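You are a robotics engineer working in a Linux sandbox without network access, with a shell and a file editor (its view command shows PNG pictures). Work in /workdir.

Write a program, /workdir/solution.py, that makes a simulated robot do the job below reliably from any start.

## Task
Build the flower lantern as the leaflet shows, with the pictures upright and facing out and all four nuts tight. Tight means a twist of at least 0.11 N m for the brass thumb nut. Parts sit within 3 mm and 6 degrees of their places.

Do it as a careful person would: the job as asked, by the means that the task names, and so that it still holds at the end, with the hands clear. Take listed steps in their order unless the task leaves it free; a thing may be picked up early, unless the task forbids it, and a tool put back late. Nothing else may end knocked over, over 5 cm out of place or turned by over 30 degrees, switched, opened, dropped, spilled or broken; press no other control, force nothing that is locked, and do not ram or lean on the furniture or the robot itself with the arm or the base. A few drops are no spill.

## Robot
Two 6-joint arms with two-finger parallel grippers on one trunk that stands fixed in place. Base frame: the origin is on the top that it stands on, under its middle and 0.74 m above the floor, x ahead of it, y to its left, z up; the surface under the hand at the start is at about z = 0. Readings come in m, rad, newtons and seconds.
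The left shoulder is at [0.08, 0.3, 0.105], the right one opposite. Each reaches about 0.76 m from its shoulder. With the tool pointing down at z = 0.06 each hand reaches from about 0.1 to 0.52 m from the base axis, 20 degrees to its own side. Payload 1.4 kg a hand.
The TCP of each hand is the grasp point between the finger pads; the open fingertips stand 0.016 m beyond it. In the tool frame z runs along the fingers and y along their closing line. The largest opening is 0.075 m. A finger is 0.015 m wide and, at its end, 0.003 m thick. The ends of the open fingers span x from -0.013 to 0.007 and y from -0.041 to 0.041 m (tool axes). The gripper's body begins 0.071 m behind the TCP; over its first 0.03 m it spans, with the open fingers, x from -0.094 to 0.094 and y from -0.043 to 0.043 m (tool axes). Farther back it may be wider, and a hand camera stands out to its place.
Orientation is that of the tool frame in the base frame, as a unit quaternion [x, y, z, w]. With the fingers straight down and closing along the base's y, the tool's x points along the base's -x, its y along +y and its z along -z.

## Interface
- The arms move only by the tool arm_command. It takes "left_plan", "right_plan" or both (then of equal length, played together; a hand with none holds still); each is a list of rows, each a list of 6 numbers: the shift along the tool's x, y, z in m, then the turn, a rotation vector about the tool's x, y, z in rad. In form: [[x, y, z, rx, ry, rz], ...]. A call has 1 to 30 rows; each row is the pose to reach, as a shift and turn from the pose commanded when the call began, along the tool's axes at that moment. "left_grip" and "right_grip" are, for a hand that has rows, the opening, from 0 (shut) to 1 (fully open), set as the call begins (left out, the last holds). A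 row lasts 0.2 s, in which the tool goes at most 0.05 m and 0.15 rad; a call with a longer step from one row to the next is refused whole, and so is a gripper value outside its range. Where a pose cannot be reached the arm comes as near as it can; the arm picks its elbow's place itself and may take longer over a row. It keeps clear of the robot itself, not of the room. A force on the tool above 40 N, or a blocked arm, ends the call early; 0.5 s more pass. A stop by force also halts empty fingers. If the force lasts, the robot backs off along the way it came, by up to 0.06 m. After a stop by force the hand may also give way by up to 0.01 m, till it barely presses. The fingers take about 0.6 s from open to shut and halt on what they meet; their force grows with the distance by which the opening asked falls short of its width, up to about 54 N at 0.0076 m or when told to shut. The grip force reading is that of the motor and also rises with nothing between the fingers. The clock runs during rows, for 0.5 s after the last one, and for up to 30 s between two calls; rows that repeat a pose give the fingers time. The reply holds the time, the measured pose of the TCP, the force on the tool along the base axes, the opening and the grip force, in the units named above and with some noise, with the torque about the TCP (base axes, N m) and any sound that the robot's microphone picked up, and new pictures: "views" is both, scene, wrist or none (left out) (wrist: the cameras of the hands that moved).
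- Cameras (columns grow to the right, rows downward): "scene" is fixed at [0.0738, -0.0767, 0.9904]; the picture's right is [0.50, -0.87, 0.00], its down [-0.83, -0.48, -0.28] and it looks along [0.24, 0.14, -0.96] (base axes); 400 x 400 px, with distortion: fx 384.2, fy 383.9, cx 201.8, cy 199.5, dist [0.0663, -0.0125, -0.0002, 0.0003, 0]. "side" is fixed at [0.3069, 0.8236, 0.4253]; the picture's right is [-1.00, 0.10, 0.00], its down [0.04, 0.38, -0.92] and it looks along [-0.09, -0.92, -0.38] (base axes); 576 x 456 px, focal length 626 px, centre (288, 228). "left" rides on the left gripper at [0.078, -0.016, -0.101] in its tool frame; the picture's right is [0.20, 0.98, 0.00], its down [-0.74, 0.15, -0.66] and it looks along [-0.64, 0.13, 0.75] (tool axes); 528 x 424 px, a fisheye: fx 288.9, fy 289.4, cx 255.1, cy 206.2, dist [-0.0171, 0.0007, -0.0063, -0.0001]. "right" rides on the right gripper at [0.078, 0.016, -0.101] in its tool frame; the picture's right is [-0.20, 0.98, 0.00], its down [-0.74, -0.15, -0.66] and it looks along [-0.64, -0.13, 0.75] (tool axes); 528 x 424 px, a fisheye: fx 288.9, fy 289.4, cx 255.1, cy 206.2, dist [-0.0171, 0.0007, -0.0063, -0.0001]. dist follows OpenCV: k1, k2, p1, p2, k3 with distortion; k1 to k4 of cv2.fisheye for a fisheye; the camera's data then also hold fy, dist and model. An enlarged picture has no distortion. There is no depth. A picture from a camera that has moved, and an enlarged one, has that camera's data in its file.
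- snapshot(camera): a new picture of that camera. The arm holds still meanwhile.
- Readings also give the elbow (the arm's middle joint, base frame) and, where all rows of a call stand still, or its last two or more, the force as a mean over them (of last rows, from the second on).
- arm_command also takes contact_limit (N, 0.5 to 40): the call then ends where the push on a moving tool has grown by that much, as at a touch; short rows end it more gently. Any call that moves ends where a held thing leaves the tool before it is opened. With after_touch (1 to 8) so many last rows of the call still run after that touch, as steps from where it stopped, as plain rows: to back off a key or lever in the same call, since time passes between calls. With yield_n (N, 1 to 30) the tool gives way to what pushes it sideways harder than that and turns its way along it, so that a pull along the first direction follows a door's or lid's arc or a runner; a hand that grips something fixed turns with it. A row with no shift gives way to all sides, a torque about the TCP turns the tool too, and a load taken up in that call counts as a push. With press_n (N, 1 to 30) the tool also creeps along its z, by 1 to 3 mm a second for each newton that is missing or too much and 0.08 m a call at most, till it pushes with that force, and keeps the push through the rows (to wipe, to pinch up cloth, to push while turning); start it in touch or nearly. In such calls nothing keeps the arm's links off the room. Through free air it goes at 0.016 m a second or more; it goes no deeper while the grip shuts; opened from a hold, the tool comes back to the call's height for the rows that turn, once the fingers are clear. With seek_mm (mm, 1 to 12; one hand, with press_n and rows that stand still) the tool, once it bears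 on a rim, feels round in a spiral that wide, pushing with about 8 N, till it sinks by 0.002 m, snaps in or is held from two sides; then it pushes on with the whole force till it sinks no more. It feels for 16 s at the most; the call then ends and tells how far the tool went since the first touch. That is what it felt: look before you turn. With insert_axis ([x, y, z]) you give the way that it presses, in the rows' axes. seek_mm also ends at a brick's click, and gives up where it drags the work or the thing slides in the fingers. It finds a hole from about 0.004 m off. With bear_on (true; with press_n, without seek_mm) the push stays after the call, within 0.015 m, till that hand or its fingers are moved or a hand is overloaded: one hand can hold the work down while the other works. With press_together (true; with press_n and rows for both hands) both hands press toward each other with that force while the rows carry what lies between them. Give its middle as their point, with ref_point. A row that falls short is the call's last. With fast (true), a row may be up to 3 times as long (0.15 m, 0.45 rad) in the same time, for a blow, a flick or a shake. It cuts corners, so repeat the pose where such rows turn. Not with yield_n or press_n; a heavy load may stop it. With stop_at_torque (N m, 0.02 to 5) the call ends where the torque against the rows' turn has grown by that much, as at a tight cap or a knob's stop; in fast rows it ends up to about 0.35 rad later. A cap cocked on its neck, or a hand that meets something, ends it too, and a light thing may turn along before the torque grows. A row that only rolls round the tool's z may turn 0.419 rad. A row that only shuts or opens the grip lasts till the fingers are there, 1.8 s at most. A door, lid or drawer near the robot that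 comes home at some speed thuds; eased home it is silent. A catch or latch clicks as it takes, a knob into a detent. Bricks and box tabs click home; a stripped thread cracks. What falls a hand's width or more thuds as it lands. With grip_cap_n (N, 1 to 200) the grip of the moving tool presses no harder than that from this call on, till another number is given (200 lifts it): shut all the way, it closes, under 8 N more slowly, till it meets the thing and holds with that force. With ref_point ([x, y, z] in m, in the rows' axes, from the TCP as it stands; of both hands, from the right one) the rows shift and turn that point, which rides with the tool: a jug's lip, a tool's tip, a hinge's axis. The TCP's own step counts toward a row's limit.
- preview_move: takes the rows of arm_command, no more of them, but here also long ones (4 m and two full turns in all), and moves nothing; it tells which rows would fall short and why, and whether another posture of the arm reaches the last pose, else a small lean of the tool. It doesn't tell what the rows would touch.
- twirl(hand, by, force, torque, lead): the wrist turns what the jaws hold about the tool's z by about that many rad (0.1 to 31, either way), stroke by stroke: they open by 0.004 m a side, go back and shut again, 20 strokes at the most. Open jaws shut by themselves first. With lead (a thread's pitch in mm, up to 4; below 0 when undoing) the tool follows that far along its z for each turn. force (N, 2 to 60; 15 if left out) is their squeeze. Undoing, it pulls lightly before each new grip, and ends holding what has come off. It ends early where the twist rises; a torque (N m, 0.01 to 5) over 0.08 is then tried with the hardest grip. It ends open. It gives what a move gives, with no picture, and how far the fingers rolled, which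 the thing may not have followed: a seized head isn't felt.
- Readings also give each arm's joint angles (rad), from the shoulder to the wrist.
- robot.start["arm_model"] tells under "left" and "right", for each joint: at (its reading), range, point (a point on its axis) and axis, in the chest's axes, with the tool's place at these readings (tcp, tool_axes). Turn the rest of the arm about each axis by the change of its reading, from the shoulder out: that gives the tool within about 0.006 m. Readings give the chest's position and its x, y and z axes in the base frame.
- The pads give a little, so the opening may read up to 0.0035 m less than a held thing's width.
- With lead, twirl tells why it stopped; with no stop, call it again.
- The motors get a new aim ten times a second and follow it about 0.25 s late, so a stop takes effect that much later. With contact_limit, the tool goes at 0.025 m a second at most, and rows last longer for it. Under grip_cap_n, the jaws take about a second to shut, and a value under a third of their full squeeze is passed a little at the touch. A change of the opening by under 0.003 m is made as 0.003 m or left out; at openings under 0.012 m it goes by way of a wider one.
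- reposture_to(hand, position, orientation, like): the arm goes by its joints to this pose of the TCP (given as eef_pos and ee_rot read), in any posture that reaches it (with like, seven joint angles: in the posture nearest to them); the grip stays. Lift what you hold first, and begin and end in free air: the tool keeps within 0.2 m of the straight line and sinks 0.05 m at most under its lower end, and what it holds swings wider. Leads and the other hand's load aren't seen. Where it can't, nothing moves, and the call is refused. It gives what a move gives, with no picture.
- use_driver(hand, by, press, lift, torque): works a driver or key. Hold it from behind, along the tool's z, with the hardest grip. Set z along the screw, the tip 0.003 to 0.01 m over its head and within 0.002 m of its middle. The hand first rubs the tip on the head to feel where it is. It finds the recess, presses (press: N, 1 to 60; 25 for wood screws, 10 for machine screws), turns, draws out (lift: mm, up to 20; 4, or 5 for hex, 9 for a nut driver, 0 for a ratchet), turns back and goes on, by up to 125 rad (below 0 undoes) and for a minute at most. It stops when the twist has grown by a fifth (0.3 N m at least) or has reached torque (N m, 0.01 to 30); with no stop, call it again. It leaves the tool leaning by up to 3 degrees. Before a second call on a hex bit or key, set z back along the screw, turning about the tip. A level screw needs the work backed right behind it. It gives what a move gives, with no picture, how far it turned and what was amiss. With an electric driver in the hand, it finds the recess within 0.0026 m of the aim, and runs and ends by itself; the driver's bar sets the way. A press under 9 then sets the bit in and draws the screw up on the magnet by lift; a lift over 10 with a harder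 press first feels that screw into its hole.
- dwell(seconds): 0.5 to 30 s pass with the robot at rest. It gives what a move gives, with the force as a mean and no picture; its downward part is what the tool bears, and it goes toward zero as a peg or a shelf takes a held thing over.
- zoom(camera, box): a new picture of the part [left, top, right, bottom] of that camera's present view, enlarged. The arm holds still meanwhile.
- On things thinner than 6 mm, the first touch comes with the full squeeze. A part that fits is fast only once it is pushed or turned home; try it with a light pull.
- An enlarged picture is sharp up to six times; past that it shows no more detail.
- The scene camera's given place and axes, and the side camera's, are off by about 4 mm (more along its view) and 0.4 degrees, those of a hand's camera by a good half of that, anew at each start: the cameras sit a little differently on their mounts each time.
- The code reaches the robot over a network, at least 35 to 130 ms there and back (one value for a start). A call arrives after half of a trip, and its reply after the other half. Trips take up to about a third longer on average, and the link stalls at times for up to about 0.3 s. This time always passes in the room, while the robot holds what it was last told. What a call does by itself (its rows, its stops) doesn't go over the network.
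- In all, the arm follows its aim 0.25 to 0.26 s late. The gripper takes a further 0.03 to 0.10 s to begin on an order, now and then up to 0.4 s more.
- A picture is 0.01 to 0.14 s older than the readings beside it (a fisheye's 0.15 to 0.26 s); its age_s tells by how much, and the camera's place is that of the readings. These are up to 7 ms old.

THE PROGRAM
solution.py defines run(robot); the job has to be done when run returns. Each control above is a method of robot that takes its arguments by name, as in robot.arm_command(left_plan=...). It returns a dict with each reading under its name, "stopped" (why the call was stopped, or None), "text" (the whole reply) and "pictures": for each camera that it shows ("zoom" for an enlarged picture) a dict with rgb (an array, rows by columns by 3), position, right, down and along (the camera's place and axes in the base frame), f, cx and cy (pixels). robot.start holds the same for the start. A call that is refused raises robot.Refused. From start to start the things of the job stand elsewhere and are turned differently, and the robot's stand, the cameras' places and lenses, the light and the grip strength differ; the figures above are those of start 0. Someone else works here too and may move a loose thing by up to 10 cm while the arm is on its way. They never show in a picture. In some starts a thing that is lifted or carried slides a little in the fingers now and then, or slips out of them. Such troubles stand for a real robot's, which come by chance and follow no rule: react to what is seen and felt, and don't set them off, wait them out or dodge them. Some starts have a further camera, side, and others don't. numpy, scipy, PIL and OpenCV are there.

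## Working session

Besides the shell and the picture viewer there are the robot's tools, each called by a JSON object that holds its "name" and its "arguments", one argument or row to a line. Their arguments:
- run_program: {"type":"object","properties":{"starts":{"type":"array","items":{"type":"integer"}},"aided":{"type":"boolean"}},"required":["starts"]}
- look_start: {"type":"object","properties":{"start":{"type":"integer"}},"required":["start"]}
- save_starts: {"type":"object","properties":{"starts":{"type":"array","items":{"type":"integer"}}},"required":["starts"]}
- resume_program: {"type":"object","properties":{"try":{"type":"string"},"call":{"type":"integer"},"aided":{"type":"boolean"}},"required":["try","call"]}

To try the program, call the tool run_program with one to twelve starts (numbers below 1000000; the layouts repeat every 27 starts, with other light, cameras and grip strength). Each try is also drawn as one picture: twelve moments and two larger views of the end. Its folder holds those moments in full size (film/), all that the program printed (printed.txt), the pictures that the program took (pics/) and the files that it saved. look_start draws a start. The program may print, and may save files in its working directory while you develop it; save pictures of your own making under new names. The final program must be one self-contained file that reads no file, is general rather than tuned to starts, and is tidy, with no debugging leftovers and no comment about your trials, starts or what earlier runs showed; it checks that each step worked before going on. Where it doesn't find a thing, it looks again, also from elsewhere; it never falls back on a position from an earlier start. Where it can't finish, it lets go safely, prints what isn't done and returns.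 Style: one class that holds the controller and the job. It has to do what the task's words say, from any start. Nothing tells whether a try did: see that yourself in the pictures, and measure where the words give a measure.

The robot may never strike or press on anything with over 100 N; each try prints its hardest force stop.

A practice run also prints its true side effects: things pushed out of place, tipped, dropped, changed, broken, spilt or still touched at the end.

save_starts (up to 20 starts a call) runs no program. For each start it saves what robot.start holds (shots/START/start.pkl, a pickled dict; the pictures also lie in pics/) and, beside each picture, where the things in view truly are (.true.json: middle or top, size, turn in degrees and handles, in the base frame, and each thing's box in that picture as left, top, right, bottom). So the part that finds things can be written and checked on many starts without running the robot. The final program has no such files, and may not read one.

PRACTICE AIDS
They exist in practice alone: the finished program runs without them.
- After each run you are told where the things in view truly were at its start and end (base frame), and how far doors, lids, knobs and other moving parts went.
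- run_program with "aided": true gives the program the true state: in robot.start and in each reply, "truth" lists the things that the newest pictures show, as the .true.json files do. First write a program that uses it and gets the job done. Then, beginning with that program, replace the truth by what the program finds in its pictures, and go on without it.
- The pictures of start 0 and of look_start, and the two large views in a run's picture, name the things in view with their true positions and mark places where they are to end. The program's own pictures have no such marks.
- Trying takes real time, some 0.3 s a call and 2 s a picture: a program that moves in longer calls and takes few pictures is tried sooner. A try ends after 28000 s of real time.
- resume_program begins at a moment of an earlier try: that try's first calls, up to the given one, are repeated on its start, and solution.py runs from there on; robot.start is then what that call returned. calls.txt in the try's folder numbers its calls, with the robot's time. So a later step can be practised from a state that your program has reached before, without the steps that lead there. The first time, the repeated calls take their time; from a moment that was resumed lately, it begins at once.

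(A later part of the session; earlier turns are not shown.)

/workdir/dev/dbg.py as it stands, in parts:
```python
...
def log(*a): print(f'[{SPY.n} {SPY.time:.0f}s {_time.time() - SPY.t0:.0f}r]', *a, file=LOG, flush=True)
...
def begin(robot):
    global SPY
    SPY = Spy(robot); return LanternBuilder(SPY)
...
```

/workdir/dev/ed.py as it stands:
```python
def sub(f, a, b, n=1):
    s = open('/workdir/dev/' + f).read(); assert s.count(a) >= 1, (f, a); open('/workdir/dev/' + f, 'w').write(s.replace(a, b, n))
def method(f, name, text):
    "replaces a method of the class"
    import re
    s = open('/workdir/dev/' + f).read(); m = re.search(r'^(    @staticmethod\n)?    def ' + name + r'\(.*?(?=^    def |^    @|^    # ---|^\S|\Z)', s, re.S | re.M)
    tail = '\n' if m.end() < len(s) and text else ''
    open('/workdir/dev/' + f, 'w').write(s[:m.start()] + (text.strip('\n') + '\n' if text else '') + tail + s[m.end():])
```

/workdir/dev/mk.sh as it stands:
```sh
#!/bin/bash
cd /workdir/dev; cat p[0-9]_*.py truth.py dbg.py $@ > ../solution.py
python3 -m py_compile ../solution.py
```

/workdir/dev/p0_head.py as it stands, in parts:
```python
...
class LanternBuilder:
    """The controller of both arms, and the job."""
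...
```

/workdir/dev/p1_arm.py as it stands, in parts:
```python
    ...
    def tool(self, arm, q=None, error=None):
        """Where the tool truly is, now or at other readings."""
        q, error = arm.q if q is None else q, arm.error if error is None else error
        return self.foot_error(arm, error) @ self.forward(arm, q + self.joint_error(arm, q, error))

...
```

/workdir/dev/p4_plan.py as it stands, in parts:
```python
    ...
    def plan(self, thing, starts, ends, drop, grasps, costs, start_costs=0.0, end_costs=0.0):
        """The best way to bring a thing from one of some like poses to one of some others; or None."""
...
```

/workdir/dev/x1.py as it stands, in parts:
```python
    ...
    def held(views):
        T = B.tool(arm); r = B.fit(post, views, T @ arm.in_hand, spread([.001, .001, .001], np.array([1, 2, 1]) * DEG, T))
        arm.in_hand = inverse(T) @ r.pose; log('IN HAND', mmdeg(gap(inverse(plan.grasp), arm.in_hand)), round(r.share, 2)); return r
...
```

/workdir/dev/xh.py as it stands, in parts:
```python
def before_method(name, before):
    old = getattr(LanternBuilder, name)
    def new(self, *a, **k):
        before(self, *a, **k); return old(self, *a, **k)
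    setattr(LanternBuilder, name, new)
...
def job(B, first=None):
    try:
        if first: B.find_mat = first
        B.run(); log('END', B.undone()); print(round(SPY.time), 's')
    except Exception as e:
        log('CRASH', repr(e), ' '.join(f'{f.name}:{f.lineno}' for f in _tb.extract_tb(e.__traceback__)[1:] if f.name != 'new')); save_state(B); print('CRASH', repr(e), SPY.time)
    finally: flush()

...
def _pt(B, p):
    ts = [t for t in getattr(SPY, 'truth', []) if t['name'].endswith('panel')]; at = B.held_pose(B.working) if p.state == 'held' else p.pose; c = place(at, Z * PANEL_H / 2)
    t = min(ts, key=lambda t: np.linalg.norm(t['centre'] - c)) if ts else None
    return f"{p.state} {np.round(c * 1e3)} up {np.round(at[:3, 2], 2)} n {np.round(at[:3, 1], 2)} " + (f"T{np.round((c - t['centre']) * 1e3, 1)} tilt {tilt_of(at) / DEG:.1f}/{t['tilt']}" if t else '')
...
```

```bash
cd /workdir/dev; cat > x15.py <<'E'
DROP = Record(armed=False, count=0, plan={})
before_method('slide', lambda B, p: log('== SLIDE', p.arm.name, (p.tools[1] - p.tools[0])[:2, 3] * 1e3, _pt(B, p.thing)))
def _ins(B, arm, seat):
    if arm.held.kind == 'panel':
        DROP.count += 1; DROP.armed = DROP.plan.get(DROP.count, False)
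before_method('insert', _ins)
def _send(old=LanternBuilder.send):
    def new(B, arm, reads, width=None, **o):
        if DROP.armed is not False and len(reads) > 3:
            k, DROP.armed = max(int(DROP.armed * len(reads)), 1), False
            old(B, arm, reads[:k], width, **o); log('== DROP at', B.tool(arm)[:3, 3] * 1e3)
            old(B, arm, reads[k - 1:k], .012); old(B, arm, reads[k:k + 1], 0)
            return old(B, arm, reads[k:], None, **o)
        return old(B, arm, reads, width, **o)
    LanternBuilder.send = new
_send()
def run(robot):
    global VERBOSE
    VERBOSE = 2
    n = int(_os.getcwd().split('start')[-1]); rng = np.random.default_rng(n)
    DROP.plan = {int(rng.integers(1, 4)): rng.uniform(0.05, .65)}
    B = begin(robot)
    und = B.undone; B.undone = lambda: [k for k in und() if k in ('candle', 'post', 'panel')]
    job(B)
E
cat x9.py; cat dbg.py | head -80; ./mk.sh xh.py x15.py
```

```text
def run(robot):
    global VERBOSE
    VERBOSE = 2
    job(begin(robot))

# ---- development only: logging
import time as _time, pickle as _pickle, os as _os, traceback as _tb
np.set_printoptions(precision=2, suppress=True, linewidth=200, sign=' ')
class Spy:
    def __init__(s, r): s.r = r; s.start = r.start; s.Refused = r.Refused; s.n = 0; s.last = r.start; s.t0 = _time.time(); s.time = 0; s.alltruth = []; s.truth = []
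    def __getattr__(s, name):
        def f(**k):
            s.n += 1; t0 = _time.time(); rep = getattr(s.r, name)(**k); TIMES[name] = TIMES.get(name, 0) + _time.time() - t0
            s.truth = rep.get('truth', []) or getattr(s, 'truth', [])
            if name != 'zoom':
                s.last = rep if 'time_s' in rep else s.last; s.time = rep.get('time_s', s.time)
                if rep.get('stopped'): log('STOPPED', name, rep['stopped'])
                for l in rep['text'].split('\n'):
                    if not l.startswith(('left_', 'right_', 'chest', 'time_s', 'taken')) and 'joints allow' not in l and l.strip(): log('   TEXT', l[:260])
            return rep
        return f
SPY = None; TIMES = {}; LOG = open('log.txt', 'w')
def log(*a): print(f'[{SPY.n} {SPY.time:.0f}s {_time.time() - SPY.t0:.0f}r]', *a, file=LOG, flush=True)
def mmdeg(g): return f'{g[:3] * 1e3}mm {g[3:] / DEG}deg'
def draw(B, view, items):
    im = np.clip(view.rgb * 1.2, 0, 255).astype(np.uint8)[..., ::-1].copy()
    for edges, at, bl in items:
        l = B.outline(view, edges, at, bl)
        if not l.shows.any(): continue
        o, c = B.match(view, l, 2.)
        for p, n, ok in zip(l.pixels[l.shows], l.normals[l.shows], (c > .4) & (abs(o) < 1.3)):
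            t = n[::-1] * [1, -1] * 1.5
            cv2.line(im, tuple(((p - t) * 16).astype(int)), tuple(((p + t) * 16).astype(int)), (255, 255, 0) if ok else (0, 0, 255), 1, cv2.LINE_AA, 4)
    return im[::-1, ::-1].copy() if view.camera in HANDS else im
def wrap_method(name, after):
    if not hasattr(LanternBuilder, name): return
    old = getattr(LanternBuilder, name)
    def new(self, *a, **k):
        r = old(self, *a, **k); after(self, r, *a, **k); return r
    setattr(LanternBuilder, name, new)
VERBOSE = 1; SAVE = True
def _fit(B, r, thing, views, at, prior, edges=None, **k):
    if VERBOSE > 1 and (thing.state != 'lost' or r.share > .4): log('   fit', thing.kind, thing.state, mmdeg(gap(at, r.pose)), 'share', round(r.share, 2), r.count)
    if SAVE and thing.state != 'lost':
        for v in views:
            if hasattr(v, 'n'):
                v.items[id(thing)] = (thing.shape.edges if edges is None else edges, r.pose, B.blockers(thing) + v.hand); PENDING[v.n] = (B, v)
PENDING = {}
def flush():
    _os.makedirs('dbg', exist_ok=True)
    for n, (B, v) in PENDING.items(): cv2.imwrite(f'dbg/{n:04d}.jpg', draw(B, v, v.items.values()))
    PENDING.clear()
def _zoom(B, v, *a, **k):
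    flush()
    if v: v.n = SPY.n; v.items = {}
wrap_method('fit', _fit); wrap_method('zoom', _zoom)
def _grid(B, r, view, prior):
    if VERBOSE > 1: log('   grid', view.camera, *((mmdeg(gap(view.pose, r.pose)), round(r.share, 2), 'sd', np.sqrt(np.diag(inverse(r.information + np.eye(6))))[:3] * 1e3) if r else ('none',)))
wrap_method('fit_grid', _grid)
def _anch(old=LanternBuilder.anchor):
    def new(B, arm, view, fit, prior):
        n, eye = arm.anchors, view.pose; old(B, arm, view, fit, prior)
        if view.pose is not eye: log('anchor by edges', arm.name, arm.anchors > n, (B.eye(arm) - eye)[:3, 3] * 1e3)
    LanternBuilder.anchor = new
_anch()
def _cal(B, r, arm):
    sd = np.sqrt(np.diag(arm.cov)); log('calibrated', arm.name, 'foot', mmdeg(arm.error[FOOT_ERROR]), 'off', arm.error[OFFSET] / DEG, 'mount', mmdeg(arm.error[MOUNT]), 'sd', sd[MOUNT][:3] * 1e3, 'lash', arm.error[LASH] / DEG)
wrap_method('calibrate', _cal)
def _settle(B, r, arm, *a, **k):
    if VERBOSE > 2: log('   settled', 'bias', arm.bias * 1e3, 'F', arm.force)
wrap_method('settle', _settle)
def begin(robot):
    global SPY
    SPY = Spy(robot); return LanternBuilder(SPY)
def by_truth(B):
    r = B.robot.snapshot(camera='scene'); t = B.robot.start['truth'] + r['truth']
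    B.things = things_from_truth(B, list({(x['name'], round(x['centre'][0], 2), round(x['centre'][1], 2)): x for x in t}.values())); B.mat = mat_from(B.things); B.base = next(t for t in B.things if t.kind == 'base')
    log(len(B.things), 'things')
def save_state(B):
    flush(); _pickle.dump({k: v for k, v in vars(B).items() if k not in ('robot', 'failures', 'find_mat')}, open(f'state{SPY.n}.pkl', 'wb')); log('STATE saved', {k: round(v) for k, v in TIMES.items()}, 'cpu', round(_time.process_time()))
def load_state(robot, path):
    global SPY
    SPY = Spy(robot); B = LanternBuilder.__new__(LanternBuilder); B.robot = SPY; B.failures = (Trouble, robot.Refused, ValueError); vars(B).update(_pickle.load(open(path, 'rb')))
    for t in B.things: vars(t).setdefault("firm_steps", 0); vars(t).setdefault("home", None)
```

{"name": "run_program", "arguments": {
  "starts": [190,191,192,197,200,214],
  "aided": true
}}

```text
start 190: the program crashed; ended at 91 s after 50 calls; force stops 0; side effects: none; picture: runs/044_start190/film.png
truly, at the start (base frame, m): lantern base middle [0.434, -0.241, 0.077], turned 109.0 degrees; battery candle middle [0.488, -0.535, 0.04], turned -152.0 degrees; grooved corner post middle [0.269, -0.125, 0.06], turned -90.0 degrees; grooved corner post middle [0.333, -0.125, 0.06], turned -90.0 degrees; grooved corner post middle [0.397, -0.125, 0.06], turned -90.0 degrees; grooved corner post middle [0.461, -0.125, 0.06], turned -90.0 degrees; flower panel middle [0.272, -0.025, 0.056], turned -90.0 degrees; flower panel middle [0.336, -0.025, 0.056], turned -90.0 degrees; flower panel middle [0.4, -0.025, 0.056], turned -90.0 degrees; flower panel middle [0.464, -0.025, 0.056], turned -90.0 degrees; lantern top frame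 middle [0.425, -0.41, 0.022], turned -90.0 degrees; lantern roof middle [0.157, -0.559, 0.021], turned 1.0 degrees; brass thumb nut middle [0.366, -0.499, 0.016], turned 36.0 degrees; brass thumb nut middle [0.319, -0.28, 0.016], turned -49.0 degrees; brass thumb nut middle [0.261, -0.36, 0.016], turned 90.0 degrees; brass thumb nut middle [0.154, -0.432, 0.007], turned -19.0 degrees
truly, at the end (base frame, m): lantern base middle [0.434, -0.241, 0.077], turned 109.0 degrees; battery candle middle [0.488, -0.535, 0.04], turned -152.0 degrees; grooved corner post middle [0.269, -0.125, 0.06], turned -90.0 degrees; grooved corner post middle [0.333, -0.125, 0.06], turned -90.0 degrees; grooved corner post middle [0.397, -0.125, 0.06], turned -90.0 degrees; grooved corner post middle [0.461, -0.125, 0.06], turned -90.0 degrees; flower panel middle [0.272, -0.025, 0.056], turned -90.0 degrees; flower panel middle [0.336, -0.025, 0.056], turned -90.0 degrees; flower panel middle [0.4, -0.025, 0.056], turned -90.0 degrees; flower panel middle [0.464, -0.025, 0.056], turned -90.0 degrees; lantern top frame middle [0.425, -0.41, 0.022], turned -90.0 degrees; lantern roof middle [0.157, -0.559, 0.021], turned 1.0 degrees; brass thumb nut middle [0.366, -0.499, 0.016], turned 36.0 degrees; brass thumb nut middle [0.319, -0.28, 0.016], turned -49.0 degrees; brass thumb nut middle [0.261, -0.36, 0.016], turned 90.0 degrees; brass thumb nut middle [0.154, -0.432, 0.007], turned -19.0 degrees
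Traceback (most recent call last):
  File "solution.py", line 2372, in job
    B.run(); log('END', B.undone()); print(round(SPY.time), 's')
    ~~~~~^^
  File "solution.py", line 2203, in run
    self.build()
    ~~~~~~~~~~^^
  File "solution.py", line 2182, in build
    self.survey()
    ~~~~~~~~~~~^^
  File "solution.py", line 2270, in new
    r = old(self, *a, **k); after(self, r, *a, **k); return r
                            ~~~~~^^^^^^^^^^^^^^^^^^
  File "solution.py", line 2365, in <lambda>
    wrap_method('survey', lambda B, r: (log('SURVEYED lost:', [t.kind for t in B.lost()]), save_state(B)))
                                                                                           ~~~~~~~~~~^^^
  File "solution.py", line 2311, in save_state
    flush(); _pickle.dump({k: v for k, v in vars(B).items() if k not in ('robot', 'failures', 'find_mat')}, open(f'state{SPY.n}.pkl', 'wb')); log('STATE saved', {k: round(v) for k, v in TIMES.items()}, 'cpu', round(_time.process_time()))
             ~~~~~~~~~~~~^^^^^^^^^^^^^^^^^^^^^^^^^^^^^^^^^^^^^^^^^^^^^^^^^^^^^^^^^^^^^^^^^^^^^^^^^^^^^^^^^^^^^^^^^^^^^^^^^^^^^^^^^^^^^^^^^^^
AttributeError: Can't get local object 'run.<locals>.<lambda>'

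During handling of the above exception, another exception occurred:

Traceback (most recent call last):
  File "solution.py", line 2419, in run
    job(B)
    ~~~^^^
  File "solution.py", line 2374, in job
    log('CRASH', repr(e), ' '.join(f'{f.name}:{f.lineno}' for f in _tb.extract_tb(e.__traceback__)[1:] if f.name != 'new')); save_state(B); print('CRASH', repr(e), SPY.time)
                                                                                                                             ~~~~~~~~~~^^^
  File "solution.py", line 2311, in save_state
    flush(); _pickle.dump({k: v for k, v in vars(B).items() if k not in ('robot', 'failures', 'find_mat')}, open(f'state{SPY.n}.pkl', 'wb')); log('STATE saved', {k: round(v) for k, v in TIMES.items()}, 'cpu', round(_time.process_time()))
             ~~~~~~~~~~~~^^^^^^^^^^^^^^^^^^^^^^^^^^^^^^^^^^^^^^^^^^^^^^^^^^^^^^^^^^^^^^^^^^^^^^^^^^^^^^^^^^^^^^^^^^^^^^^^^^^^^^^^^^^^^^^^^^^
AttributeError: Can't get local object 'run.<locals>.<lambda>'

start 191: the program crashed; ended at 118 s after 62 calls; force stops 0; side effects: none; picture: runs/044_start191/film.png
truly, at the start (base frame, m): lantern base middle [0.365, 0.065, 0.077], turned -111.0 degrees; battery candle middle [0.393, -0.214, 0.04], turned -180.0 degrees; grooved corner post middle [0.269, 0.175, 0.06], turned -90.0 degrees; grooved corner post middle [0.333, 0.175, 0.06], turned -90.0 degrees; grooved corner post middle [0.397, 0.175, 0.06], turned -90.0 degrees; grooved corner post middle [0.461, 0.175, 0.06], turned -90.0 degrees; flower panel middle [0.272, 0.275, 0.056], turned -90.0 degrees; flower panel middle [0.336, 0.275, 0.056], turned -90.0 degrees; flower panel middle [0.4, 0.275, 0.056], turned -90.0 degrees; flower panel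 middle [0.464, 0.275, 0.056], turned -90.0 degrees; lantern top frame middle [0.425, -0.11, 0.022], turned -90.0 degrees; lantern roof middle [0.257, -0.167, 0.03], turned 145.0 degrees; brass thumb nut middle [0.313, -0.06, 0.016], turned 90.0 degrees; brass thumb nut middle [0.5, 0.012, 0.016], turned -56.0 degrees; brass thumb nut middle [0.261, -0.06, 0.016], turned 90.0 degrees; brass thumb nut middle [0.308, -0.289, 0.007], turned 154.0 degrees
truly, at the end (base frame, m): lantern base middle [0.365, 0.065, 0.077], turned -111.0 degrees; battery candle middle [0.393, -0.214, 0.04], turned -180.0 degrees; grooved corner post middle [0.269, 0.175, 0.06], turned -90.0 degrees; grooved corner post middle [0.333, 0.175, 0.06], turned -90.0 degrees; grooved corner post middle [0.397, 0.175, 0.06], turned -90.0 degrees; grooved corner post middle [0.461, 0.175, 0.06], turned -90.0 degrees; flower panel middle [0.272, 0.275, 0.056], turned -90.0 degrees; flower panel middle [0.336, 0.275, 0.056], turned -90.0 degrees; flower panel middle [0.4, 0.275, 0.056], turned -90.0 degrees; flower panel middle [0.464, 0.275, 0.056], turned -90.0 degrees; lantern top frame middle [0.425, -0.11, 0.022], turned -90.0 degrees; lantern roof middle [0.257, -0.167, 0.03], turned 145.0 degrees; brass thumb nut middle [0.313, -0.06, 0.016], turned 90.0 degrees; brass thumb nut middle [0.5, 0.012, 0.016], turned -56.0 degrees; brass thumb nut middle [0.261, -0.06, 0.016], turned 90.0 degrees; brass thumb nut middle [0.308, -0.289, 0.007], turned 154.0 degrees
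Traceback (most recent call last):
  File "solution.py", line 2372, in job
    B.run(); log('END', B.undone()); print(round(SPY.time), 's')
    ~~~~~^^
  File "solution.py", line 2203, in run
    self.build()
    ~~~~~~~~~~^^
  File "solution.py", line 2182, in build
    self.survey()
    ~~~~~~~~~~~^^
  File "solution.py", line 2270, in new
    r = old(self, *a, **k); after(self, r, *a, **k); return r
                            ~~~~~^^^^^^^^^^^^^^^^^^
  File "solution.py", line 2365, in <lambda>
    wrap_method('survey', lambda B, r: (log('SURVEYED lost:', [t.kind for t in B.lost()]), save_state(B)))
                                                                                           ~~~~~~~~~~^^^
  File "solution.py", line 2311, in save_state
    flush(); _pickle.dump({k: v for k, v in vars(B).items() if k not in ('robot', 'failures', 'find_mat')}, open(f'state{SPY.n}.pkl', 'wb')); log('STATE saved', {k: round(v) for k, v in TIMES.items()}, 'cpu', round(_time.process_time()))
             ~~~~~~~~~~~~^^^^^^^^^^^^^^^^^^^^^^^^^^^^^^^^^^^^^^^^^^^^^^^^^^^^^^^^^^^^^^^^^^^^^^^^^^^^^^^^^^^^^^^^^^^^^^^^^^^^^^^^^^^^^^^^^^^
AttributeError: Can't get local object 'run.<locals>.<lambda>'

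During handling of the above exception, another exception occurred:

Traceback (most recent call last):
  File "solution.py", line 2419, in run
    job(B)
    ~~~^^^
  File "solution.py", line 2374, in job
    log('CRASH', repr(e), ' '.join(f'{f.name}:{f.lineno}' for f in _tb.extract_tb(e.__traceback__)[1:] if f.name != 'new')); save_state(B); print('CRASH', repr(e), SPY.time)
                                                                                                                             ~~~~~~~~~~^^^
  File "solution.py", line 2311, in save_state
    flush(); _pickle.dump({k: v for k, v in vars(B).items() if k not in ('robot', 'failures', 'find_mat')}, open(f'state{SPY.n}.pkl', 'wb')); log('STATE saved', {k: round(v) for k, v in TIMES.items()}, 'cpu', round(_time.process_time()))
             ~~~~~~~~~~~~^^^^^^^^^^^^^^^^^^^^^^^^^^^^^^^^^^^^^^^^^^^^^^^^^^^^^^^^^^^^^^^^^^^^^^^^^^^^^^^^^^^^^^^^^^^^^^^^^^^^^^^^^^^^^^^^^^^
AttributeError: Can't get local object 'run.<locals>.<lambda>'

start 192: the program crashed; ended at 45 s after 31 calls; force stops 0; side effects: none; picture: runs/044_start192/film.png
truly, at the start (base frame, m): lantern base middle [0.315, 0.1, 0.077], turned -90.0 degrees; battery candle middle [0.344, -0.179, 0.04], turned -77.0 degrees; grooved corner post middle [0.219, 0.225, 0.06], turned -90.0 degrees; grooved corner post middle [0.283, 0.225, 0.06], turned -90.0 degrees; grooved corner post middle [0.347, 0.225, 0.06], turned -90.0 degrees; grooved corner post middle [0.411, 0.225, 0.06], turned -90.0 degrees; flower panel middle [0.222, 0.325, 0.056], turned -90.0 degrees; flower panel middle [0.286, 0.325, 0.056], turned -90.0 degrees; flower panel middle [0.35, 0.325, 0.056], turned -90.0 degrees; flower panel middle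 [0.414, 0.325, 0.056], turned -90.0 degrees; lantern top frame middle [0.375, -0.06, 0.022], turned -90.0 degrees; lantern roof middle [0.099, -0.082, 0.021], turned -75.0 degrees; brass thumb nut middle [0.422, 0.052, 0.016], turned -63.0 degrees; brass thumb nut middle [0.24, -0.116, 0.016], turned 104.0 degrees; brass thumb nut middle [0.229, 0.04, 0.016], turned 89.0 degrees; brass thumb nut middle [0.224, -0.065, 0.016], turned -143.0 degrees
truly, at the end (base frame, m): lantern base middle [0.315, 0.1, 0.077], turned -90.0 degrees; battery candle middle [0.344, -0.179, 0.04], turned -77.0 degrees; grooved corner post middle [0.219, 0.225, 0.06], turned -90.0 degrees; grooved corner post middle [0.283, 0.225, 0.06], turned -90.0 degrees; grooved corner post middle [0.347, 0.225, 0.06], turned -90.0 degrees; grooved corner post middle [0.411, 0.225, 0.06], turned -90.0 degrees; flower panel middle [0.222, 0.325, 0.056], turned -90.0 degrees; flower panel middle [0.286, 0.325, 0.056], turned -90.0 degrees; flower panel middle [0.35, 0.325, 0.056], turned -90.0 degrees; flower panel middle [0.414, 0.325, 0.056], turned -90.0 degrees; lantern top frame middle [0.375, -0.06, 0.022], turned -90.0 degrees; lantern roof middle [0.099, -0.082, 0.021], turned -75.0 degrees; brass thumb nut middle [0.422, 0.052, 0.016], turned -63.0 degrees; brass thumb nut middle [0.24, -0.116, 0.016], turned 104.0 degrees; brass thumb nut middle [0.229, 0.04, 0.016], turned 89.0 degrees; brass thumb nut middle [0.224, -0.065, 0.016], turned -143.0 degrees
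Traceback (most recent call last):
  File "solution.py", line 2372, in job
    B.run(); log('END', B.undone()); print(round(SPY.time), 's')
    ~~~~~^^
  File "solution.py", line 2203, in run
    self.build()
    ~~~~~~~~~~^^
  File "solution.py", line 2182, in build
    self.survey()
    ~~~~~~~~~~~^^
  File "solution.py", line 2270, in new
    r = old(self, *a, **k); after(self, r, *a, **k); return r
                            ~~~~~^^^^^^^^^^^^^^^^^^
  File "solution.py", line 2365, in <lambda>
    wrap_method('survey', lambda B, r: (log('SURVEYED lost:', [t.kind for t in B.lost()]), save_state(B)))
                                                                                           ~~~~~~~~~~^^^
  File "solution.py", line 2311, in save_state
    flush(); _pickle.dump({k: v for k, v in vars(B).items() if k not in ('robot', 'failures', 'find_mat')}, open(f'state{SPY.n}.pkl', 'wb')); log('STATE saved', {k: round(v) for k, v in TIMES.items()}, 'cpu', round(_time.process_time()))
             ~~~~~~~~~~~~^^^^^^^^^^^^^^^^^^^^^^^^^^^^^^^^^^^^^^^^^^^^^^^^^^^^^^^^^^^^^^^^^^^^^^^^^^^^^^^^^^^^^^^^^^^^^^^^^^^^^^^^^^^^^^^^^^^
AttributeError: Can't get local object 'run.<locals>.<lambda>'

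During handling of the above exception, another exception occurred:

Traceback (most recent call last):
  File "solution.py", line 2419, in run
    job(B)
    ~~~^^^
  File "solution.py", line 2374, in job
    log('CRASH', repr(e), ' '.join(f'{f.name}:{f.lineno}' for f in _tb.extract_tb(e.__traceback__)[1:] if f.name != 'new')); save_state(B); print('CRASH', repr(e), SPY.time)
                                                                                                                             ~~~~~~~~~~^^^
  File "solution.py", line 2311, in save_state
    flush(); _pickle.dump({k: v for k, v in vars(B).items() if k not in ('robot', 'failures', 'find_mat')}, open(f'state{SPY.n}.pkl', 'wb')); log('STATE saved', {k: round(v) for k, v in TIMES.items()}, 'cpu', round(_time.process_time()))
             ~~~~~~~~~~~~^^^^^^^^^^^^^^^^^^^^^^^^^^^^^^^^^^^^^^^^^^^^^^^^^^^^^^^^^^^^^^^^^^^^^^^^^^^^^^^^^^^^^^^^^^^^^^^^^^^^^^^^^^^^^^^^^^^
AttributeError: Can't get local object 'run.<locals>.<lambda>'

start 197: the program crashed; ended at 147 s after 74 calls; force stops 0; side effects: none; picture: runs/044_start197/film.png
truly, at the start (base frame, m): lantern base middle [0.366, -0.248, 0.077], turned -92.0 degrees; battery candle middle [0.36, -0.505, 0.04], turned 123.0 degrees; grooved corner post middle [0.271, -0.12, 0.06], turned -91.0 degrees; grooved corner post middle [0.335, -0.121, 0.06], turned -91.0 degrees; grooved corner post middle [0.399, -0.122, 0.06], turned -91.0 degrees; grooved corner post middle [0.463, -0.123, 0.06], turned -91.0 degrees; flower panel middle [0.275, -0.02, 0.056], turned -91.0 degrees; flower panel middle [0.339, -0.021, 0.056], turned -91.0 degrees; flower panel middle [0.403, -0.022, 0.056], turned -91.0 degrees; flower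 panel middle [0.467, -0.023, 0.056], turned -91.0 degrees; lantern top frame middle [0.453, -0.398, 0.022], turned -95.0 degrees; lantern roof middle [0.257, -0.57, 0.027], turned 24.0 degrees; brass thumb nut middle [0.477, -0.299, 0.016], turned -75.0 degrees; brass thumb nut middle [0.328, -0.435, 0.016], turned -109.0 degrees; brass thumb nut middle [0.285, -0.352, 0.016], turned 59.0 degrees; brass thumb nut middle [0.227, -0.447, 0.016], turned -155.0 degrees
truly, at the end (base frame, m): lantern base middle [0.366, -0.248, 0.077], turned -92.0 degrees; battery candle middle [0.36, -0.505, 0.04], turned 123.0 degrees; grooved corner post middle [0.271, -0.12, 0.06], turned -91.0 degrees; grooved corner post middle [0.335, -0.121, 0.06], turned -91.0 degrees; grooved corner post middle [0.399, -0.122, 0.06], turned -91.0 degrees; grooved corner post middle [0.463, -0.123, 0.06], turned -91.0 degrees; flower panel middle [0.275, -0.02, 0.056], turned -91.0 degrees; flower panel middle [0.339, -0.021, 0.056], turned -91.0 degrees; flower panel middle [0.403, -0.022, 0.056], turned -91.0 degrees; flower panel middle [0.467, -0.023, 0.056], turned -91.0 degrees; lantern top frame middle [0.453, -0.398, 0.022], turned -95.0 degrees; lantern roof middle [0.257, -0.57, 0.027], turned 24.0 degrees; brass thumb nut middle [0.477, -0.299, 0.016], turned -75.0 degrees; brass thumb nut middle [0.328, -0.435, 0.016], turned -109.0 degrees; brass thumb nut middle [0.285, -0.352, 0.016], turned 59.0 degrees; brass thumb nut middle [0.227, -0.447, 0.016], turned -155.0 degrees
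Traceback (most recent call last):
  File "solution.py", line 2372, in job
    B.run(); log('END', B.undone()); print(round(SPY.time), 's')
    ~~~~~^^
  File "solution.py", line 2203, in run
    self.build()
    ~~~~~~~~~~^^
  File "solution.py", line 2182, in build
    self.survey()
    ~~~~~~~~~~~^^
  File "solution.py", line 2270, in new
    r = old(self, *a, **k); after(self, r, *a, **k); return r
                            ~~~~~^^^^^^^^^^^^^^^^^^
  File "solution.py", line 2365, in <lambda>
    wrap_method('survey', lambda B, r: (log('SURVEYED lost:', [t.kind for t in B.lost()]), save_state(B)))
                                                                                           ~~~~~~~~~~^^^
  File "solution.py", line 2311, in save_state
    flush(); _pickle.dump({k: v for k, v in vars(B).items() if k not in ('robot', 'failures', 'find_mat')}, open(f'state{SPY.n}.pkl', 'wb')); log('STATE saved', {k: round(v) for k, v in TIMES.items()}, 'cpu', round(_time.process_time()))
             ~~~~~~~~~~~~^^^^^^^^^^^^^^^^^^^^^^^^^^^^^^^^^^^^^^^^^^^^^^^^^^^^^^^^^^^^^^^^^^^^^^^^^^^^^^^^^^^^^^^^^^^^^^^^^^^^^^^^^^^^^^^^^^^
AttributeError: Can't get local object 'run.<locals>.<lambda>'

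During handling of the above exception, another exception occurred:

Traceback (most recent call last):
  File "solution.py", line 2419, in run
    job(B)
    ~~~^^^
  File "solution.py", line 2374, in job
    log('CRASH', repr(e), ' '.join(f'{f.name}:{f.lineno}' for f in _tb.extract_tb(e.__traceback__)[1:] if f.name != 'new')); save_state(B); print('CRASH', repr(e), SPY.time)
                                                                                                                             ~~~~~~~~~~^^^
  File "solution.py", line 2311, in save_state
    flush(); _pickle.dump({k: v for k, v in vars(B).items() if k not in ('robot', 'failures', 'find_mat')}, open(f'state{SPY.n}.pkl', 'wb')); log('STATE saved', {k: round(v) for k, v in TIMES.items()}, 'cpu', round(_time.process_time()))
             ~~~~~~~~~~~~^^^^^^^^^^^^^^^^^^^^^^^^^^^^^^^^^^^^^^^^^^^^^^^^^^^^^^^^^^^^^^^^^^^^^^^^^^^^^^^^^^^^^^^^^^^^^^^^^^^^^^^^^^^^^^^^^^^
AttributeError: Can't get local object 'run.<locals>.<lambda>'

start 200: the program crashed; ended at 65 s after 31 calls; force stops 0; side effects: none; picture: runs/044_start200/film.png
truly, at the start (base frame, m): lantern base middle [0.367, -0.152, 0.077], turned -87.0 degrees; battery candle middle [0.362, -0.429, 0.04], turned -140.0 degrees; grooved corner post middle [0.265, -0.031, 0.06], turned -87.0 degrees; grooved corner post middle [0.329, -0.028, 0.06], turned -87.0 degrees; grooved corner post middle [0.393, -0.025, 0.06], turned -87.0 degrees; grooved corner post middle [0.457, -0.022, 0.06], turned -87.0 degrees; flower panel middle [0.263, 0.069, 0.056], turned -87.0 degrees; flower panel middle [0.327, 0.072, 0.056], turned -87.0 degrees; flower panel middle [0.391, 0.075, 0.056], turned -87.0 degrees; flower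 panel middle [0.455, 0.078, 0.056], turned -87.0 degrees; lantern top frame middle [0.434, -0.309, 0.022], turned -87.0 degrees; lantern roof middle [0.275, -0.433, 0.03], turned 61.0 degrees; brass thumb nut middle [0.481, -0.121, 0.016], turned -99.0 degrees; brass thumb nut middle [0.48, -0.192, 0.016], turned -117.0 degrees; brass thumb nut middle [0.266, -0.204, 0.016], turned 106.0 degrees; brass thumb nut middle [0.289, -0.354, 0.016], turned -34.0 degrees
truly, at the end (base frame, m): lantern base middle [0.367, -0.152, 0.077], turned -87.0 degrees; battery candle middle [0.362, -0.429, 0.04], turned -140.0 degrees; grooved corner post middle [0.265, -0.031, 0.06], turned -87.0 degrees; grooved corner post middle [0.329, -0.028, 0.06], turned -87.0 degrees; grooved corner post middle [0.393, -0.025, 0.06], turned -87.0 degrees; grooved corner post middle [0.457, -0.022, 0.06], turned -87.0 degrees; flower panel middle [0.263, 0.069, 0.056], turned -87.0 degrees; flower panel middle [0.327, 0.072, 0.056], turned -87.0 degrees; flower panel middle [0.391, 0.075, 0.056], turned -87.0 degrees; flower panel middle [0.455, 0.078, 0.056], turned -87.0 degrees; lantern top frame middle [0.434, -0.309, 0.022], turned -87.0 degrees; lantern roof middle [0.275, -0.433, 0.03], turned 61.0 degrees; brass thumb nut middle [0.481, -0.121, 0.016], turned -99.0 degrees; brass thumb nut middle [0.48, -0.192, 0.016], turned -117.0 degrees; brass thumb nut middle [0.266, -0.204, 0.016], turned 106.0 degrees; brass thumb nut middle [0.289, -0.354, 0.016], turned -34.0 degrees
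Traceback (most recent call last):
  File "solution.py", line 2372, in job
    B.run(); log('END', B.undone()); print(round(SPY.time), 's')
    ~~~~~^^
  File "solution.py", line 2203, in run
    self.build()
    ~~~~~~~~~~^^
  File "solution.py", line 2182, in build
    self.survey()
    ~~~~~~~~~~~^^
  File "solution.py", line 2270, in new
    r = old(self, *a, **k); after(self, r, *a, **k); return r
                            ~~~~~^^^^^^^^^^^^^^^^^^
  File "solution.py", line 2365, in <lambda>
    wrap_method('survey', lambda B, r: (log('SURVEYED lost:', [t.kind for t in B.lost()]), save_state(B)))
                                                                                           ~~~~~~~~~~^^^
  File "solution.py", line 2311, in save_state
    flush(); _pickle.dump({k: v for k, v in vars(B).items() if k not in ('robot', 'failures', 'find_mat')}, open(f'state{SPY.n}.pkl', 'wb')); log('STATE saved', {k: round(v) for k, v in TIMES.items()}, 'cpu', round(_time.process_time()))
             ~~~~~~~~~~~~^^^^^^^^^^^^^^^^^^^^^^^^^^^^^^^^^^^^^^^^^^^^^^^^^^^^^^^^^^^^^^^^^^^^^^^^^^^^^^^^^^^^^^^^^^^^^^^^^^^^^^^^^^^^^^^^^^^
AttributeError: Can't get local object 'run.<locals>.<lambda>'

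During handling of the above exception, another exception occurred:

Traceback (most recent call last):
  File "solution.py", line 2419, in run
    job(B)
    ~~~^^^
  File "solution.py", line 2374, in job
    log('CRASH', repr(e), ' '.join(f'{f.name}:{f.lineno}' for f in _tb.extract_tb(e.__traceback__)[1:] if f.name != 'new')); save_state(B); print('CRASH', repr(e), SPY.time)
                                                                                                                             ~~~~~~~~~~^^^
  File "solution.py", line 2311, in save_state
    flush(); _pickle.dump({k: v for k, v in vars(B).items() if k not in ('robot', 'failures', 'find_mat')}, open(f'state{SPY.n}.pkl', 'wb')); log('STATE saved', {k: round(v) for k, v in TIMES.items()}, 'cpu', round(_time.process_time()))
             ~~~~~~~~~~~~^^^^^^^^^^^^^^^^^^^^^^^^^^^^^^^^^^^^^^^^^^^^^^^^^^^^^^^^^^^^^^^^^^^^^^^^^^^^^^^^^^^^^^^^^^^^^^^^^^^^^^^^^^^^^^^^^^^
AttributeError: Can't get local object 'run.<locals>.<lambda>'

start 214: the program crashed; ended at 118 s after 52 calls; force stops 0; side effects: none; picture: runs/044_start214/film.png
truly, at the start (base frame, m): lantern base middle [0.261, 0.105, 0.077], turned 24.0 degrees; battery candle middle [0.431, 0.046, 0.04], turned -110.0 degrees; grooved corner post middle [0.219, 0.225, 0.06], turned -90.0 degrees; grooved corner post middle [0.283, 0.225, 0.06], turned -90.0 degrees; grooved corner post middle [0.347, 0.225, 0.06], turned -90.0 degrees; grooved corner post middle [0.411, 0.225, 0.06], turned -90.0 degrees; flower panel middle [0.222, 0.325, 0.056], turned -90.0 degrees; flower panel middle [0.286, 0.325, 0.056], turned -90.0 degrees; flower panel middle [0.35, 0.325, 0.056], turned -90.0 degrees; flower panel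 middle [0.414, 0.325, 0.056], turned -90.0 degrees; lantern top frame middle [0.375, -0.06, 0.022], turned -90.0 degrees; lantern roof middle [0.141, -0.068, 0.025], turned 40.0 degrees; brass thumb nut middle [0.445, -0.144, 0.016], turned -14.0 degrees; brass thumb nut middle [0.447, 0.155, 0.016], turned -16.0 degrees; brass thumb nut middle [0.211, -0.01, 0.016], turned 90.0 degrees; brass thumb nut middle [0.178, -0.144, 0.016], turned -110.0 degrees
truly, at the end (base frame, m): lantern base middle [0.261, 0.105, 0.077], turned 24.0 degrees; battery candle middle [0.431, 0.046, 0.04], turned -110.0 degrees; grooved corner post middle [0.219, 0.225, 0.06], turned -90.0 degrees; grooved corner post middle [0.283, 0.225, 0.06], turned -90.0 degrees; grooved corner post middle [0.347, 0.225, 0.06], turned -90.0 degrees; grooved corner post middle [0.411, 0.225, 0.06], turned -90.0 degrees; flower panel middle [0.222, 0.325, 0.056], turned -90.0 degrees; flower panel middle [0.286, 0.325, 0.056], turned -90.0 degrees; flower panel middle [0.35, 0.325, 0.056], turned -90.0 degrees; flower panel middle [0.414, 0.325, 0.056], turned -90.0 degrees; lantern top frame middle [0.375, -0.06, 0.022], turned -90.0 degrees; lantern roof middle [0.141, -0.068, 0.025], turned 40.0 degrees; brass thumb nut middle [0.445, -0.144, 0.016], turned -14.0 degrees; brass thumb nut middle [0.447, 0.155, 0.016], turned -16.0 degrees; brass thumb nut middle [0.211, -0.01, 0.016], turned 90.0 degrees; brass thumb nut middle [0.178, -0.144, 0.016], turned -110.0 degrees
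Traceback (most recent call last):
  File "solution.py", line 2372, in job
    B.run(); log('END', B.undone()); print(round(SPY.time), 's')
    ~~~~~^^
  File "solution.py", line 2203, in run
    self.build()
    ~~~~~~~~~~^^
  File "solution.py", line 2182, in build
    self.survey()
    ~~~~~~~~~~~^^
  File "solution.py", line 2270, in new
    r = old(self, *a, **k); after(self, r, *a, **k); return r
                            ~~~~~^^^^^^^^^^^^^^^^^^
  File "solution.py", line 2365, in <lambda>
    wrap_method('survey', lambda B, r: (log('SURVEYED lost:', [t.kind for t in B.lost()]), save_state(B)))
                                                                                           ~~~~~~~~~~^^^
  File "solution.py", line 2311, in save_state
    flush(); _pickle.dump({k: v for k, v in vars(B).items() if k not in ('robot', 'failures', 'find_mat')}, open(f'state{SPY.n}.pkl', 'wb')); log('STATE saved', {k: round(v) for k, v in TIMES.items()}, 'cpu', round(_time.process_time()))
             ~~~~~~~~~~~~^^^^^^^^^^^^^^^^^^^^^^^^^^^^^^^^^^^^^^^^^^^^^^^^^^^^^^^^^^^^^^^^^^^^^^^^^^^^^^^^^^^^^^^^^^^^^^^^^^^^^^^^^^^^^^^^^^^
AttributeError: Can't get local object 'run.<locals>.<lambda>'

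During handling of the above exception, another exception occurred:

Traceback (most recent call last):
  File "solution.py", line 2419, in run
    job(B)
    ~~~^^^
  File "solution.py", line 2374, in job
    log('CRASH', repr(e), ' '.join(f'{f.name}:{f.lineno}' for f in _tb.extract_tb(e.__traceback__)[1:] if f.name != 'new')); save_state(B); print('CRASH', repr(e), SPY.time)
                                                                                                                             ~~~~~~~~~~^^^
  File "solution.py", line 2311, in save_state
    flush(); _pickle.dump({k: v for k, v in vars(B).items() if k not in ('robot', 'failures', 'find_mat')}, open(f'state{SPY.n}.pkl', 'wb')); log('STATE saved', {k: round(v) for k, v in TIMES.items()}, 'cpu', round(_time.process_time()))
             ~~~~~~~~~~~~^^^^^^^^^^^^^^^^^^^^^^^^^^^^^^^^^^^^^^^^^^^^^^^^^^^^^^^^^^^^^^^^^^^^^^^^^^^^^^^^^^^^^^^^^^^^^^^^^^^^^^^^^^^^^^^^^^^
AttributeError: Can't get local object 'run.<locals>.<lambda>'
```

```bash
cd /workdir/dev; python3 - <<'E'
from ed import *
sub('x15.py', """    B = begin(robot)
    und = B.undone; B.undone = lambda: [k for k in und() if k in ('candle', 'post', 'panel')]
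    job(B)""", """    und = LanternBuilder.undone; LanternBuilder.undone = lambda B: [k for k in und(B) if k in ('candle', 'post', 'panel')]
    job(begin(robot))""")
E
./mk.sh xh.py x15.py
```

```text
(no output)
```

{"name": "run_program", "arguments": {
  "starts": [190,191,192,200],
  "aided": true
}}

```text
start 190: the program ran to its end; ended at 831 s after 642 calls; force stops 0; side effects: none; picture: runs/045_start190/film.png
truly, at the start (base frame, m): lantern base middle [0.434, -0.241, 0.077], turned 109.0 degrees; battery candle middle [0.488, -0.535, 0.04], turned -152.0 degrees; grooved corner post middle [0.269, -0.125, 0.06], turned -90.0 degrees; grooved corner post middle [0.333, -0.125, 0.06], turned -90.0 degrees; grooved corner post middle [0.397, -0.125, 0.06], turned -90.0 degrees; grooved corner post middle [0.461, -0.125, 0.06], turned -90.0 degrees; flower panel middle [0.272, -0.025, 0.056], turned -90.0 degrees; flower panel middle [0.336, -0.025, 0.056], turned -90.0 degrees; flower panel middle [0.4, -0.025, 0.056], turned -90.0 degrees; flower panel middle [0.464, -0.025, 0.056], turned -90.0 degrees; lantern top frame middle [0.425, -0.41, 0.022], turned -90.0 degrees; lantern roof middle [0.157, -0.559, 0.021], turned 1.0 degrees; brass thumb nut middle [0.366, -0.499, 0.016], turned 36.0 degrees; brass thumb nut middle [0.319, -0.28, 0.016], turned -49.0 degrees; brass thumb nut middle [0.261, -0.36, 0.016], turned 90.0 degrees; brass thumb nut middle [0.154, -0.432, 0.007], turned -19.0 degrees
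truly, at the end (base frame, m): lantern base middle [0.428, -0.234, 0.077], turned -64.0 degrees; battery candle middle [0.427, -0.234, 0.056], turned -5.0 degrees; grooved corner post middle [0.488, -0.255, 0.076], turned 116.0 degrees; grooved corner post middle [0.449, -0.173, 0.076], turned 116.0 degrees; grooved corner post middle [0.407, -0.294, 0.076], turned 117.0 degrees; grooved corner post middle [0.367, -0.214, 0.076], turned 116.0 degrees; flower panel middle [0.191, -0.008, 0.007], turned -100.0 degrees; flower panel middle [0.447, -0.275, 0.079], turned 25.0 degrees; flower panel middle [0.469, -0.215, 0.079], turned 114.0 degrees; flower panel middle [0.409, -0.193, 0.079], turned -153.0 degrees; lantern top frame middle [0.425, -0.41, 0.022], turned -90.0 degrees; lantern roof middle [0.157, -0.559, 0.021], turned 1.0 degrees; brass thumb nut middle [0.366, -0.499, 0.016], turned 36.0 degrees; brass thumb nut middle [0.319, -0.28, 0.016], turned -49.0 degrees; brass thumb nut middle [0.261, -0.36, 0.016], turned 90.0 degrees; brass thumb nut middle [0.154, -0.432, 0.007], turned -19.0 degrees
Trying again: the candle is not where it was
Trying again: no candle can be brought to its place
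Trying again: the panel is not in the fingers
Trying again: the fallen panel is not where it was
Trying again: no panel can be brought to its place
Trying again: no panel can be brought to its place
Trying again: no panel can be brought to its place
Trying again: no panel can be brought to its place
Trying again: no panel can be brought to its place
Trying again: no panel can be brought to its place
Trying again: no panel can be brought to its place
Trying again: no panel can be brought to its place
Trying again: no panel can be brought to its place
Trying again: no panel can be brought to its place
Trying again: no panel can be brought to its place
Trying again: no panel can be brought to its place
Giving up: the same step keeps failing
Not done: panel
831 s

start 191: the program ran to its end; ended at 1242 s after 728 calls; force stops 0; side effects: none; picture: runs/045_start191/film.png
truly, at the start (base frame, m): lantern base middle [0.365, 0.065, 0.077], turned -111.0 degrees; battery candle middle [0.393, -0.214, 0.04], turned -180.0 degrees; grooved corner post middle [0.269, 0.175, 0.06], turned -90.0 degrees; grooved corner post middle [0.333, 0.175, 0.06], turned -90.0 degrees; grooved corner post middle [0.397, 0.175, 0.06], turned -90.0 degrees; grooved corner post middle [0.461, 0.175, 0.06], turned -90.0 degrees; flower panel middle [0.272, 0.275, 0.056], turned -90.0 degrees; flower panel middle [0.336, 0.275, 0.056], turned -90.0 degrees; flower panel middle [0.4, 0.275, 0.056], turned -90.0 degrees; flower panel middle [0.464, 0.275, 0.056], turned -90.0 degrees; lantern top frame middle [0.425, -0.11, 0.022], turned -90.0 degrees; lantern roof middle [0.257, -0.167, 0.03], turned 145.0 degrees; brass thumb nut middle [0.313, -0.06, 0.016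], turned 90.0 degrees; brass thumb nut middle [0.5, 0.012, 0.016], turned -56.0 degrees; brass thumb nut middle [0.261, -0.06, 0.016], turned 90.0 degrees; brass thumb nut middle [0.308, -0.289, 0.007], turned 154.0 degrees
truly, at the end (base frame, m): lantern base middle [0.297, 0.07, 0.077], turned -53.0 degrees; battery candle middle [0.298, 0.071, 0.056], turned -113.0 degrees; grooved corner post middle [0.234, 0.079, 0.076], turned -54.0 degrees; grooved corner post middle [0.306, 0.134, 0.076], turned -53.0 degrees; grooved corner post middle [0.289, 0.007, 0.076], turned -53.0 degrees; grooved corner post middle [0.361, 0.061, 0.076], turned 37.0 degrees; flower panel middle [0.138, 0.23, 0.002], turned -175.0 degrees; flower panel middle [0.271, 0.107, 0.079], turned -142.0 degrees; flower panel middle [0.325, 0.033, 0.079], turned 36.0 degrees; flower panel middle [0.262, 0.042, 0.079], turned -53.0 degrees; lantern top frame middle [0.425, -0.11, 0.022], turned -90.0 degrees; lantern roof middle [0.257, -0.167, 0.03], turned 145.0 degrees; brass thumb nut middle [0.313, -0.06, 0.016], turned 90.0 degrees; brass thumb nut middle [0.5, 0.012, 0.016], turned -56.0 degrees; brass thumb nut middle [0.261, -0.06, 0.016], turned 90.0 degrees; brass thumb nut middle [0.308, -0.289, 0.007], turned 154.0 degrees
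Trying again: the panel is not in the fingers
Trying again: the fallen panel is not where it was
Trying again: the fallen panel is not where it was
Trying again: the fallen panel is not where it was
Trying again: no panel can be brought to its place
Trying again: the panel is not in the fingers
Trying again: the fallen panel is not where it was
Trying again: no panel can be brought to its place
Trying again: no panel can be brought to its place
Trying again: no panel can be brought to its place
Trying again: no panel can be brought to its place
Trying again: no panel can be brought to its place
Trying again: no panel can be brought to its place
Giving up: the same step keeps failing
Not done: panel
1242 s

start 192: the program ran to its end; ended at 1172 s after 785 calls; force stops 0; side effects: none; picture: runs/045_start192/film.png
truly, at the start (base frame, m): lantern base middle [0.315, 0.1, 0.077], turned -90.0 degrees; battery candle middle [0.344, -0.179, 0.04], turned -77.0 degrees; grooved corner post middle [0.219, 0.225, 0.06], turned -90.0 degrees; grooved corner post middle [0.283, 0.225, 0.06], turned -90.0 degrees; grooved corner post middle [0.347, 0.225, 0.06], turned -90.0 degrees; grooved corner post middle [0.411, 0.225, 0.06], turned -90.0 degrees; flower panel middle [0.222, 0.325, 0.056], turned -90.0 degrees; flower panel middle [0.286, 0.325, 0.056], turned -90.0 degrees; flower panel middle [0.35, 0.325, 0.056], turned -90.0 degrees; flower panel middle [0.414, 0.325, 0.056], turned -90.0 degrees; lantern top frame middle [0.375, -0.06, 0.022], turned -90.0 degrees; lantern roof middle [0.099, -0.082, 0.021], turned -75.0 degrees; brass thumb nut middle [0.422, 0.052, 0.016], turned -63.0 degrees; brass thumb nut middle [0.24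, -0.116, 0.016], turned 104.0 degrees; brass thumb nut middle [0.229, 0.04, 0.016], turned 89.0 degrees; brass thumb nut middle [0.224, -0.065, 0.016], turned -143.0 degrees
truly, at the end (base frame, m): lantern base middle [0.315, 0.1, 0.077], turned -90.0 degrees; battery candle middle [0.316, 0.099, 0.056], turned -62.0 degrees; grooved corner post middle [0.359, 0.145, 0.076], turned -90.0 degrees; grooved corner post middle [0.27, 0.144, 0.076], turned -91.0 degrees; grooved corner post middle [0.27, 0.054, 0.076], turned -179.0 degrees; grooved corner post middle [0.36, 0.055, 0.076], turned -86.0 degrees; flower panel middle [0.314, 0.144, 0.079], turned -179.0 degrees; flower panel middle [0.315, 0.054, 0.079], turned 0.0 degrees; flower panel middle [0.359, 0.101, 0.079], turned 90.0 degrees; flower panel middle [0.269, 0.1, 0.079], turned -89.0 degrees; lantern top frame middle [0.375, -0.06, 0.022], turned -90.0 degrees; lantern roof middle [0.099, -0.082, 0.021], turned -75.0 degrees; brass thumb nut middle [0.422, 0.052, 0.016], turned -63.0 degrees; brass thumb nut middle [0.24, -0.116, 0.016], turned 104.0 degrees; brass thumb nut middle [0.229, 0.04, 0.016], turned 88.0 degrees; brass thumb nut middle [0.224, -0.065, 0.016], turned -143.0 degrees
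Trying again: the panel is not in the fingers
Trying again: the panel is not seen in its place
Trying again: no panel can be brought to its place
Trying again: the panel is not in the fingers
Trying again: no panel can be brought to its place
Trying again: no panel can be brought to its place
Trying again: no panel can be brought to its place
Trying again: no panel can be brought to its place
Trying again: no panel can be brought to its place
Trying again: no panel can be brought to its place
Trying again: the panel is not in the fingers
Trying again: no panel can be brought to its place
Trying again: the fallen panel is not where it was
Giving up: the same step keeps failing
Not done: panel
1172 s

start 200: the program ran to its end; ended at 1930 s after 1381 calls; force stops 0; side effects: none; picture: runs/045_start200/film.png
truly, at the start (base frame, m): lantern base middle [0.367, -0.152, 0.077], turned -87.0 degrees; battery candle middle [0.362, -0.429, 0.04], turned -140.0 degrees; grooved corner post middle [0.265, -0.031, 0.06], turned -87.0 degrees; grooved corner post middle [0.329, -0.028, 0.06], turned -87.0 degrees; grooved corner post middle [0.393, -0.025, 0.06], turned -87.0 degrees; grooved corner post middle [0.457, -0.022, 0.06], turned -87.0 degrees; flower panel middle [0.263, 0.069, 0.056], turned -87.0 degrees; flower panel middle [0.327, 0.072, 0.056], turned -87.0 degrees; flower panel middle [0.391, 0.075, 0.056], turned -87.0 degrees; flower panel middle [0.455, 0.078, 0.056], turned -87.0 degrees; lantern top frame middle [0.434, -0.309, 0.022], turned -87.0 degrees; lantern roof middle [0.275, -0.433, 0.03], turned 61.0 degrees; brass thumb nut middle [0.481, -0.121, 0.016], turned -99.0 degrees; brass thumb nut middle [0.48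, -0.192, 0.016], turned -117.0 degrees; brass thumb nut middle [0.266, -0.204, 0.016], turned 106.0 degrees; brass thumb nut middle [0.289, -0.354, 0.016], turned -34.0 degrees
truly, at the end (base frame, m): lantern base middle [0.332, -0.102, 0.077], turned 171.0 degrees; battery candle middle [0.323, -0.086, 0.05], turned -161.0 degrees; grooved corner post middle [0.295, -0.051, 0.076], turned 82.0 degrees; grooved corner post middle [0.281, -0.141, 0.076], turned 171.0 degrees; grooved corner post middle [0.383, -0.064, 0.076], turned 169.0 degrees; grooved corner post middle [0.37, -0.154, 0.076], turned 169.0 degrees; flower panel middle [0.327, 0.183, 0.057], turned 88.0 degrees; flower panel middle [0.329, 0.072, 0.056], turned -87.0 degrees; flower panel middle [0.377, -0.109, 0.079], turned 82.0 degrees; flower panel middle [0.458, 0.079, 0.056], turned -87.0 degrees; lantern top frame middle [0.435, -0.308, 0.022], turned -87.0 degrees; lantern roof middle [0.275, -0.432, 0.03], turned 61.0 degrees; brass thumb nut middle [0.482, -0.12, 0.016], turned -99.0 degrees; brass thumb nut middle [0.481, -0.192, 0.016], turned -117.0 degrees; brass thumb nut middle [0.267, -0.203, 0.016], turned 106.0 degrees; brass thumb nut middle [0.29, -0.353, 0.016], turned -34.0 degrees
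Trying again: the panel is not in the fingers
Trying again: the panel is not in the fingers
Trying again: the fallen panel is not where it was
Trying again: the panel does not go into its place
Trying again: the panel does not go into its place
Trying again: the panel does not go into its place
Trying again: the panel is not in the fingers
Trying again: the lantern is not where it was
Trying again: the panel does not go into its place
Trying again: the panel does not go into its place
Trying again: the fallen panel is not where it was
Giving up: the same step keeps failing
Not done: candle, panel
1930 s
```

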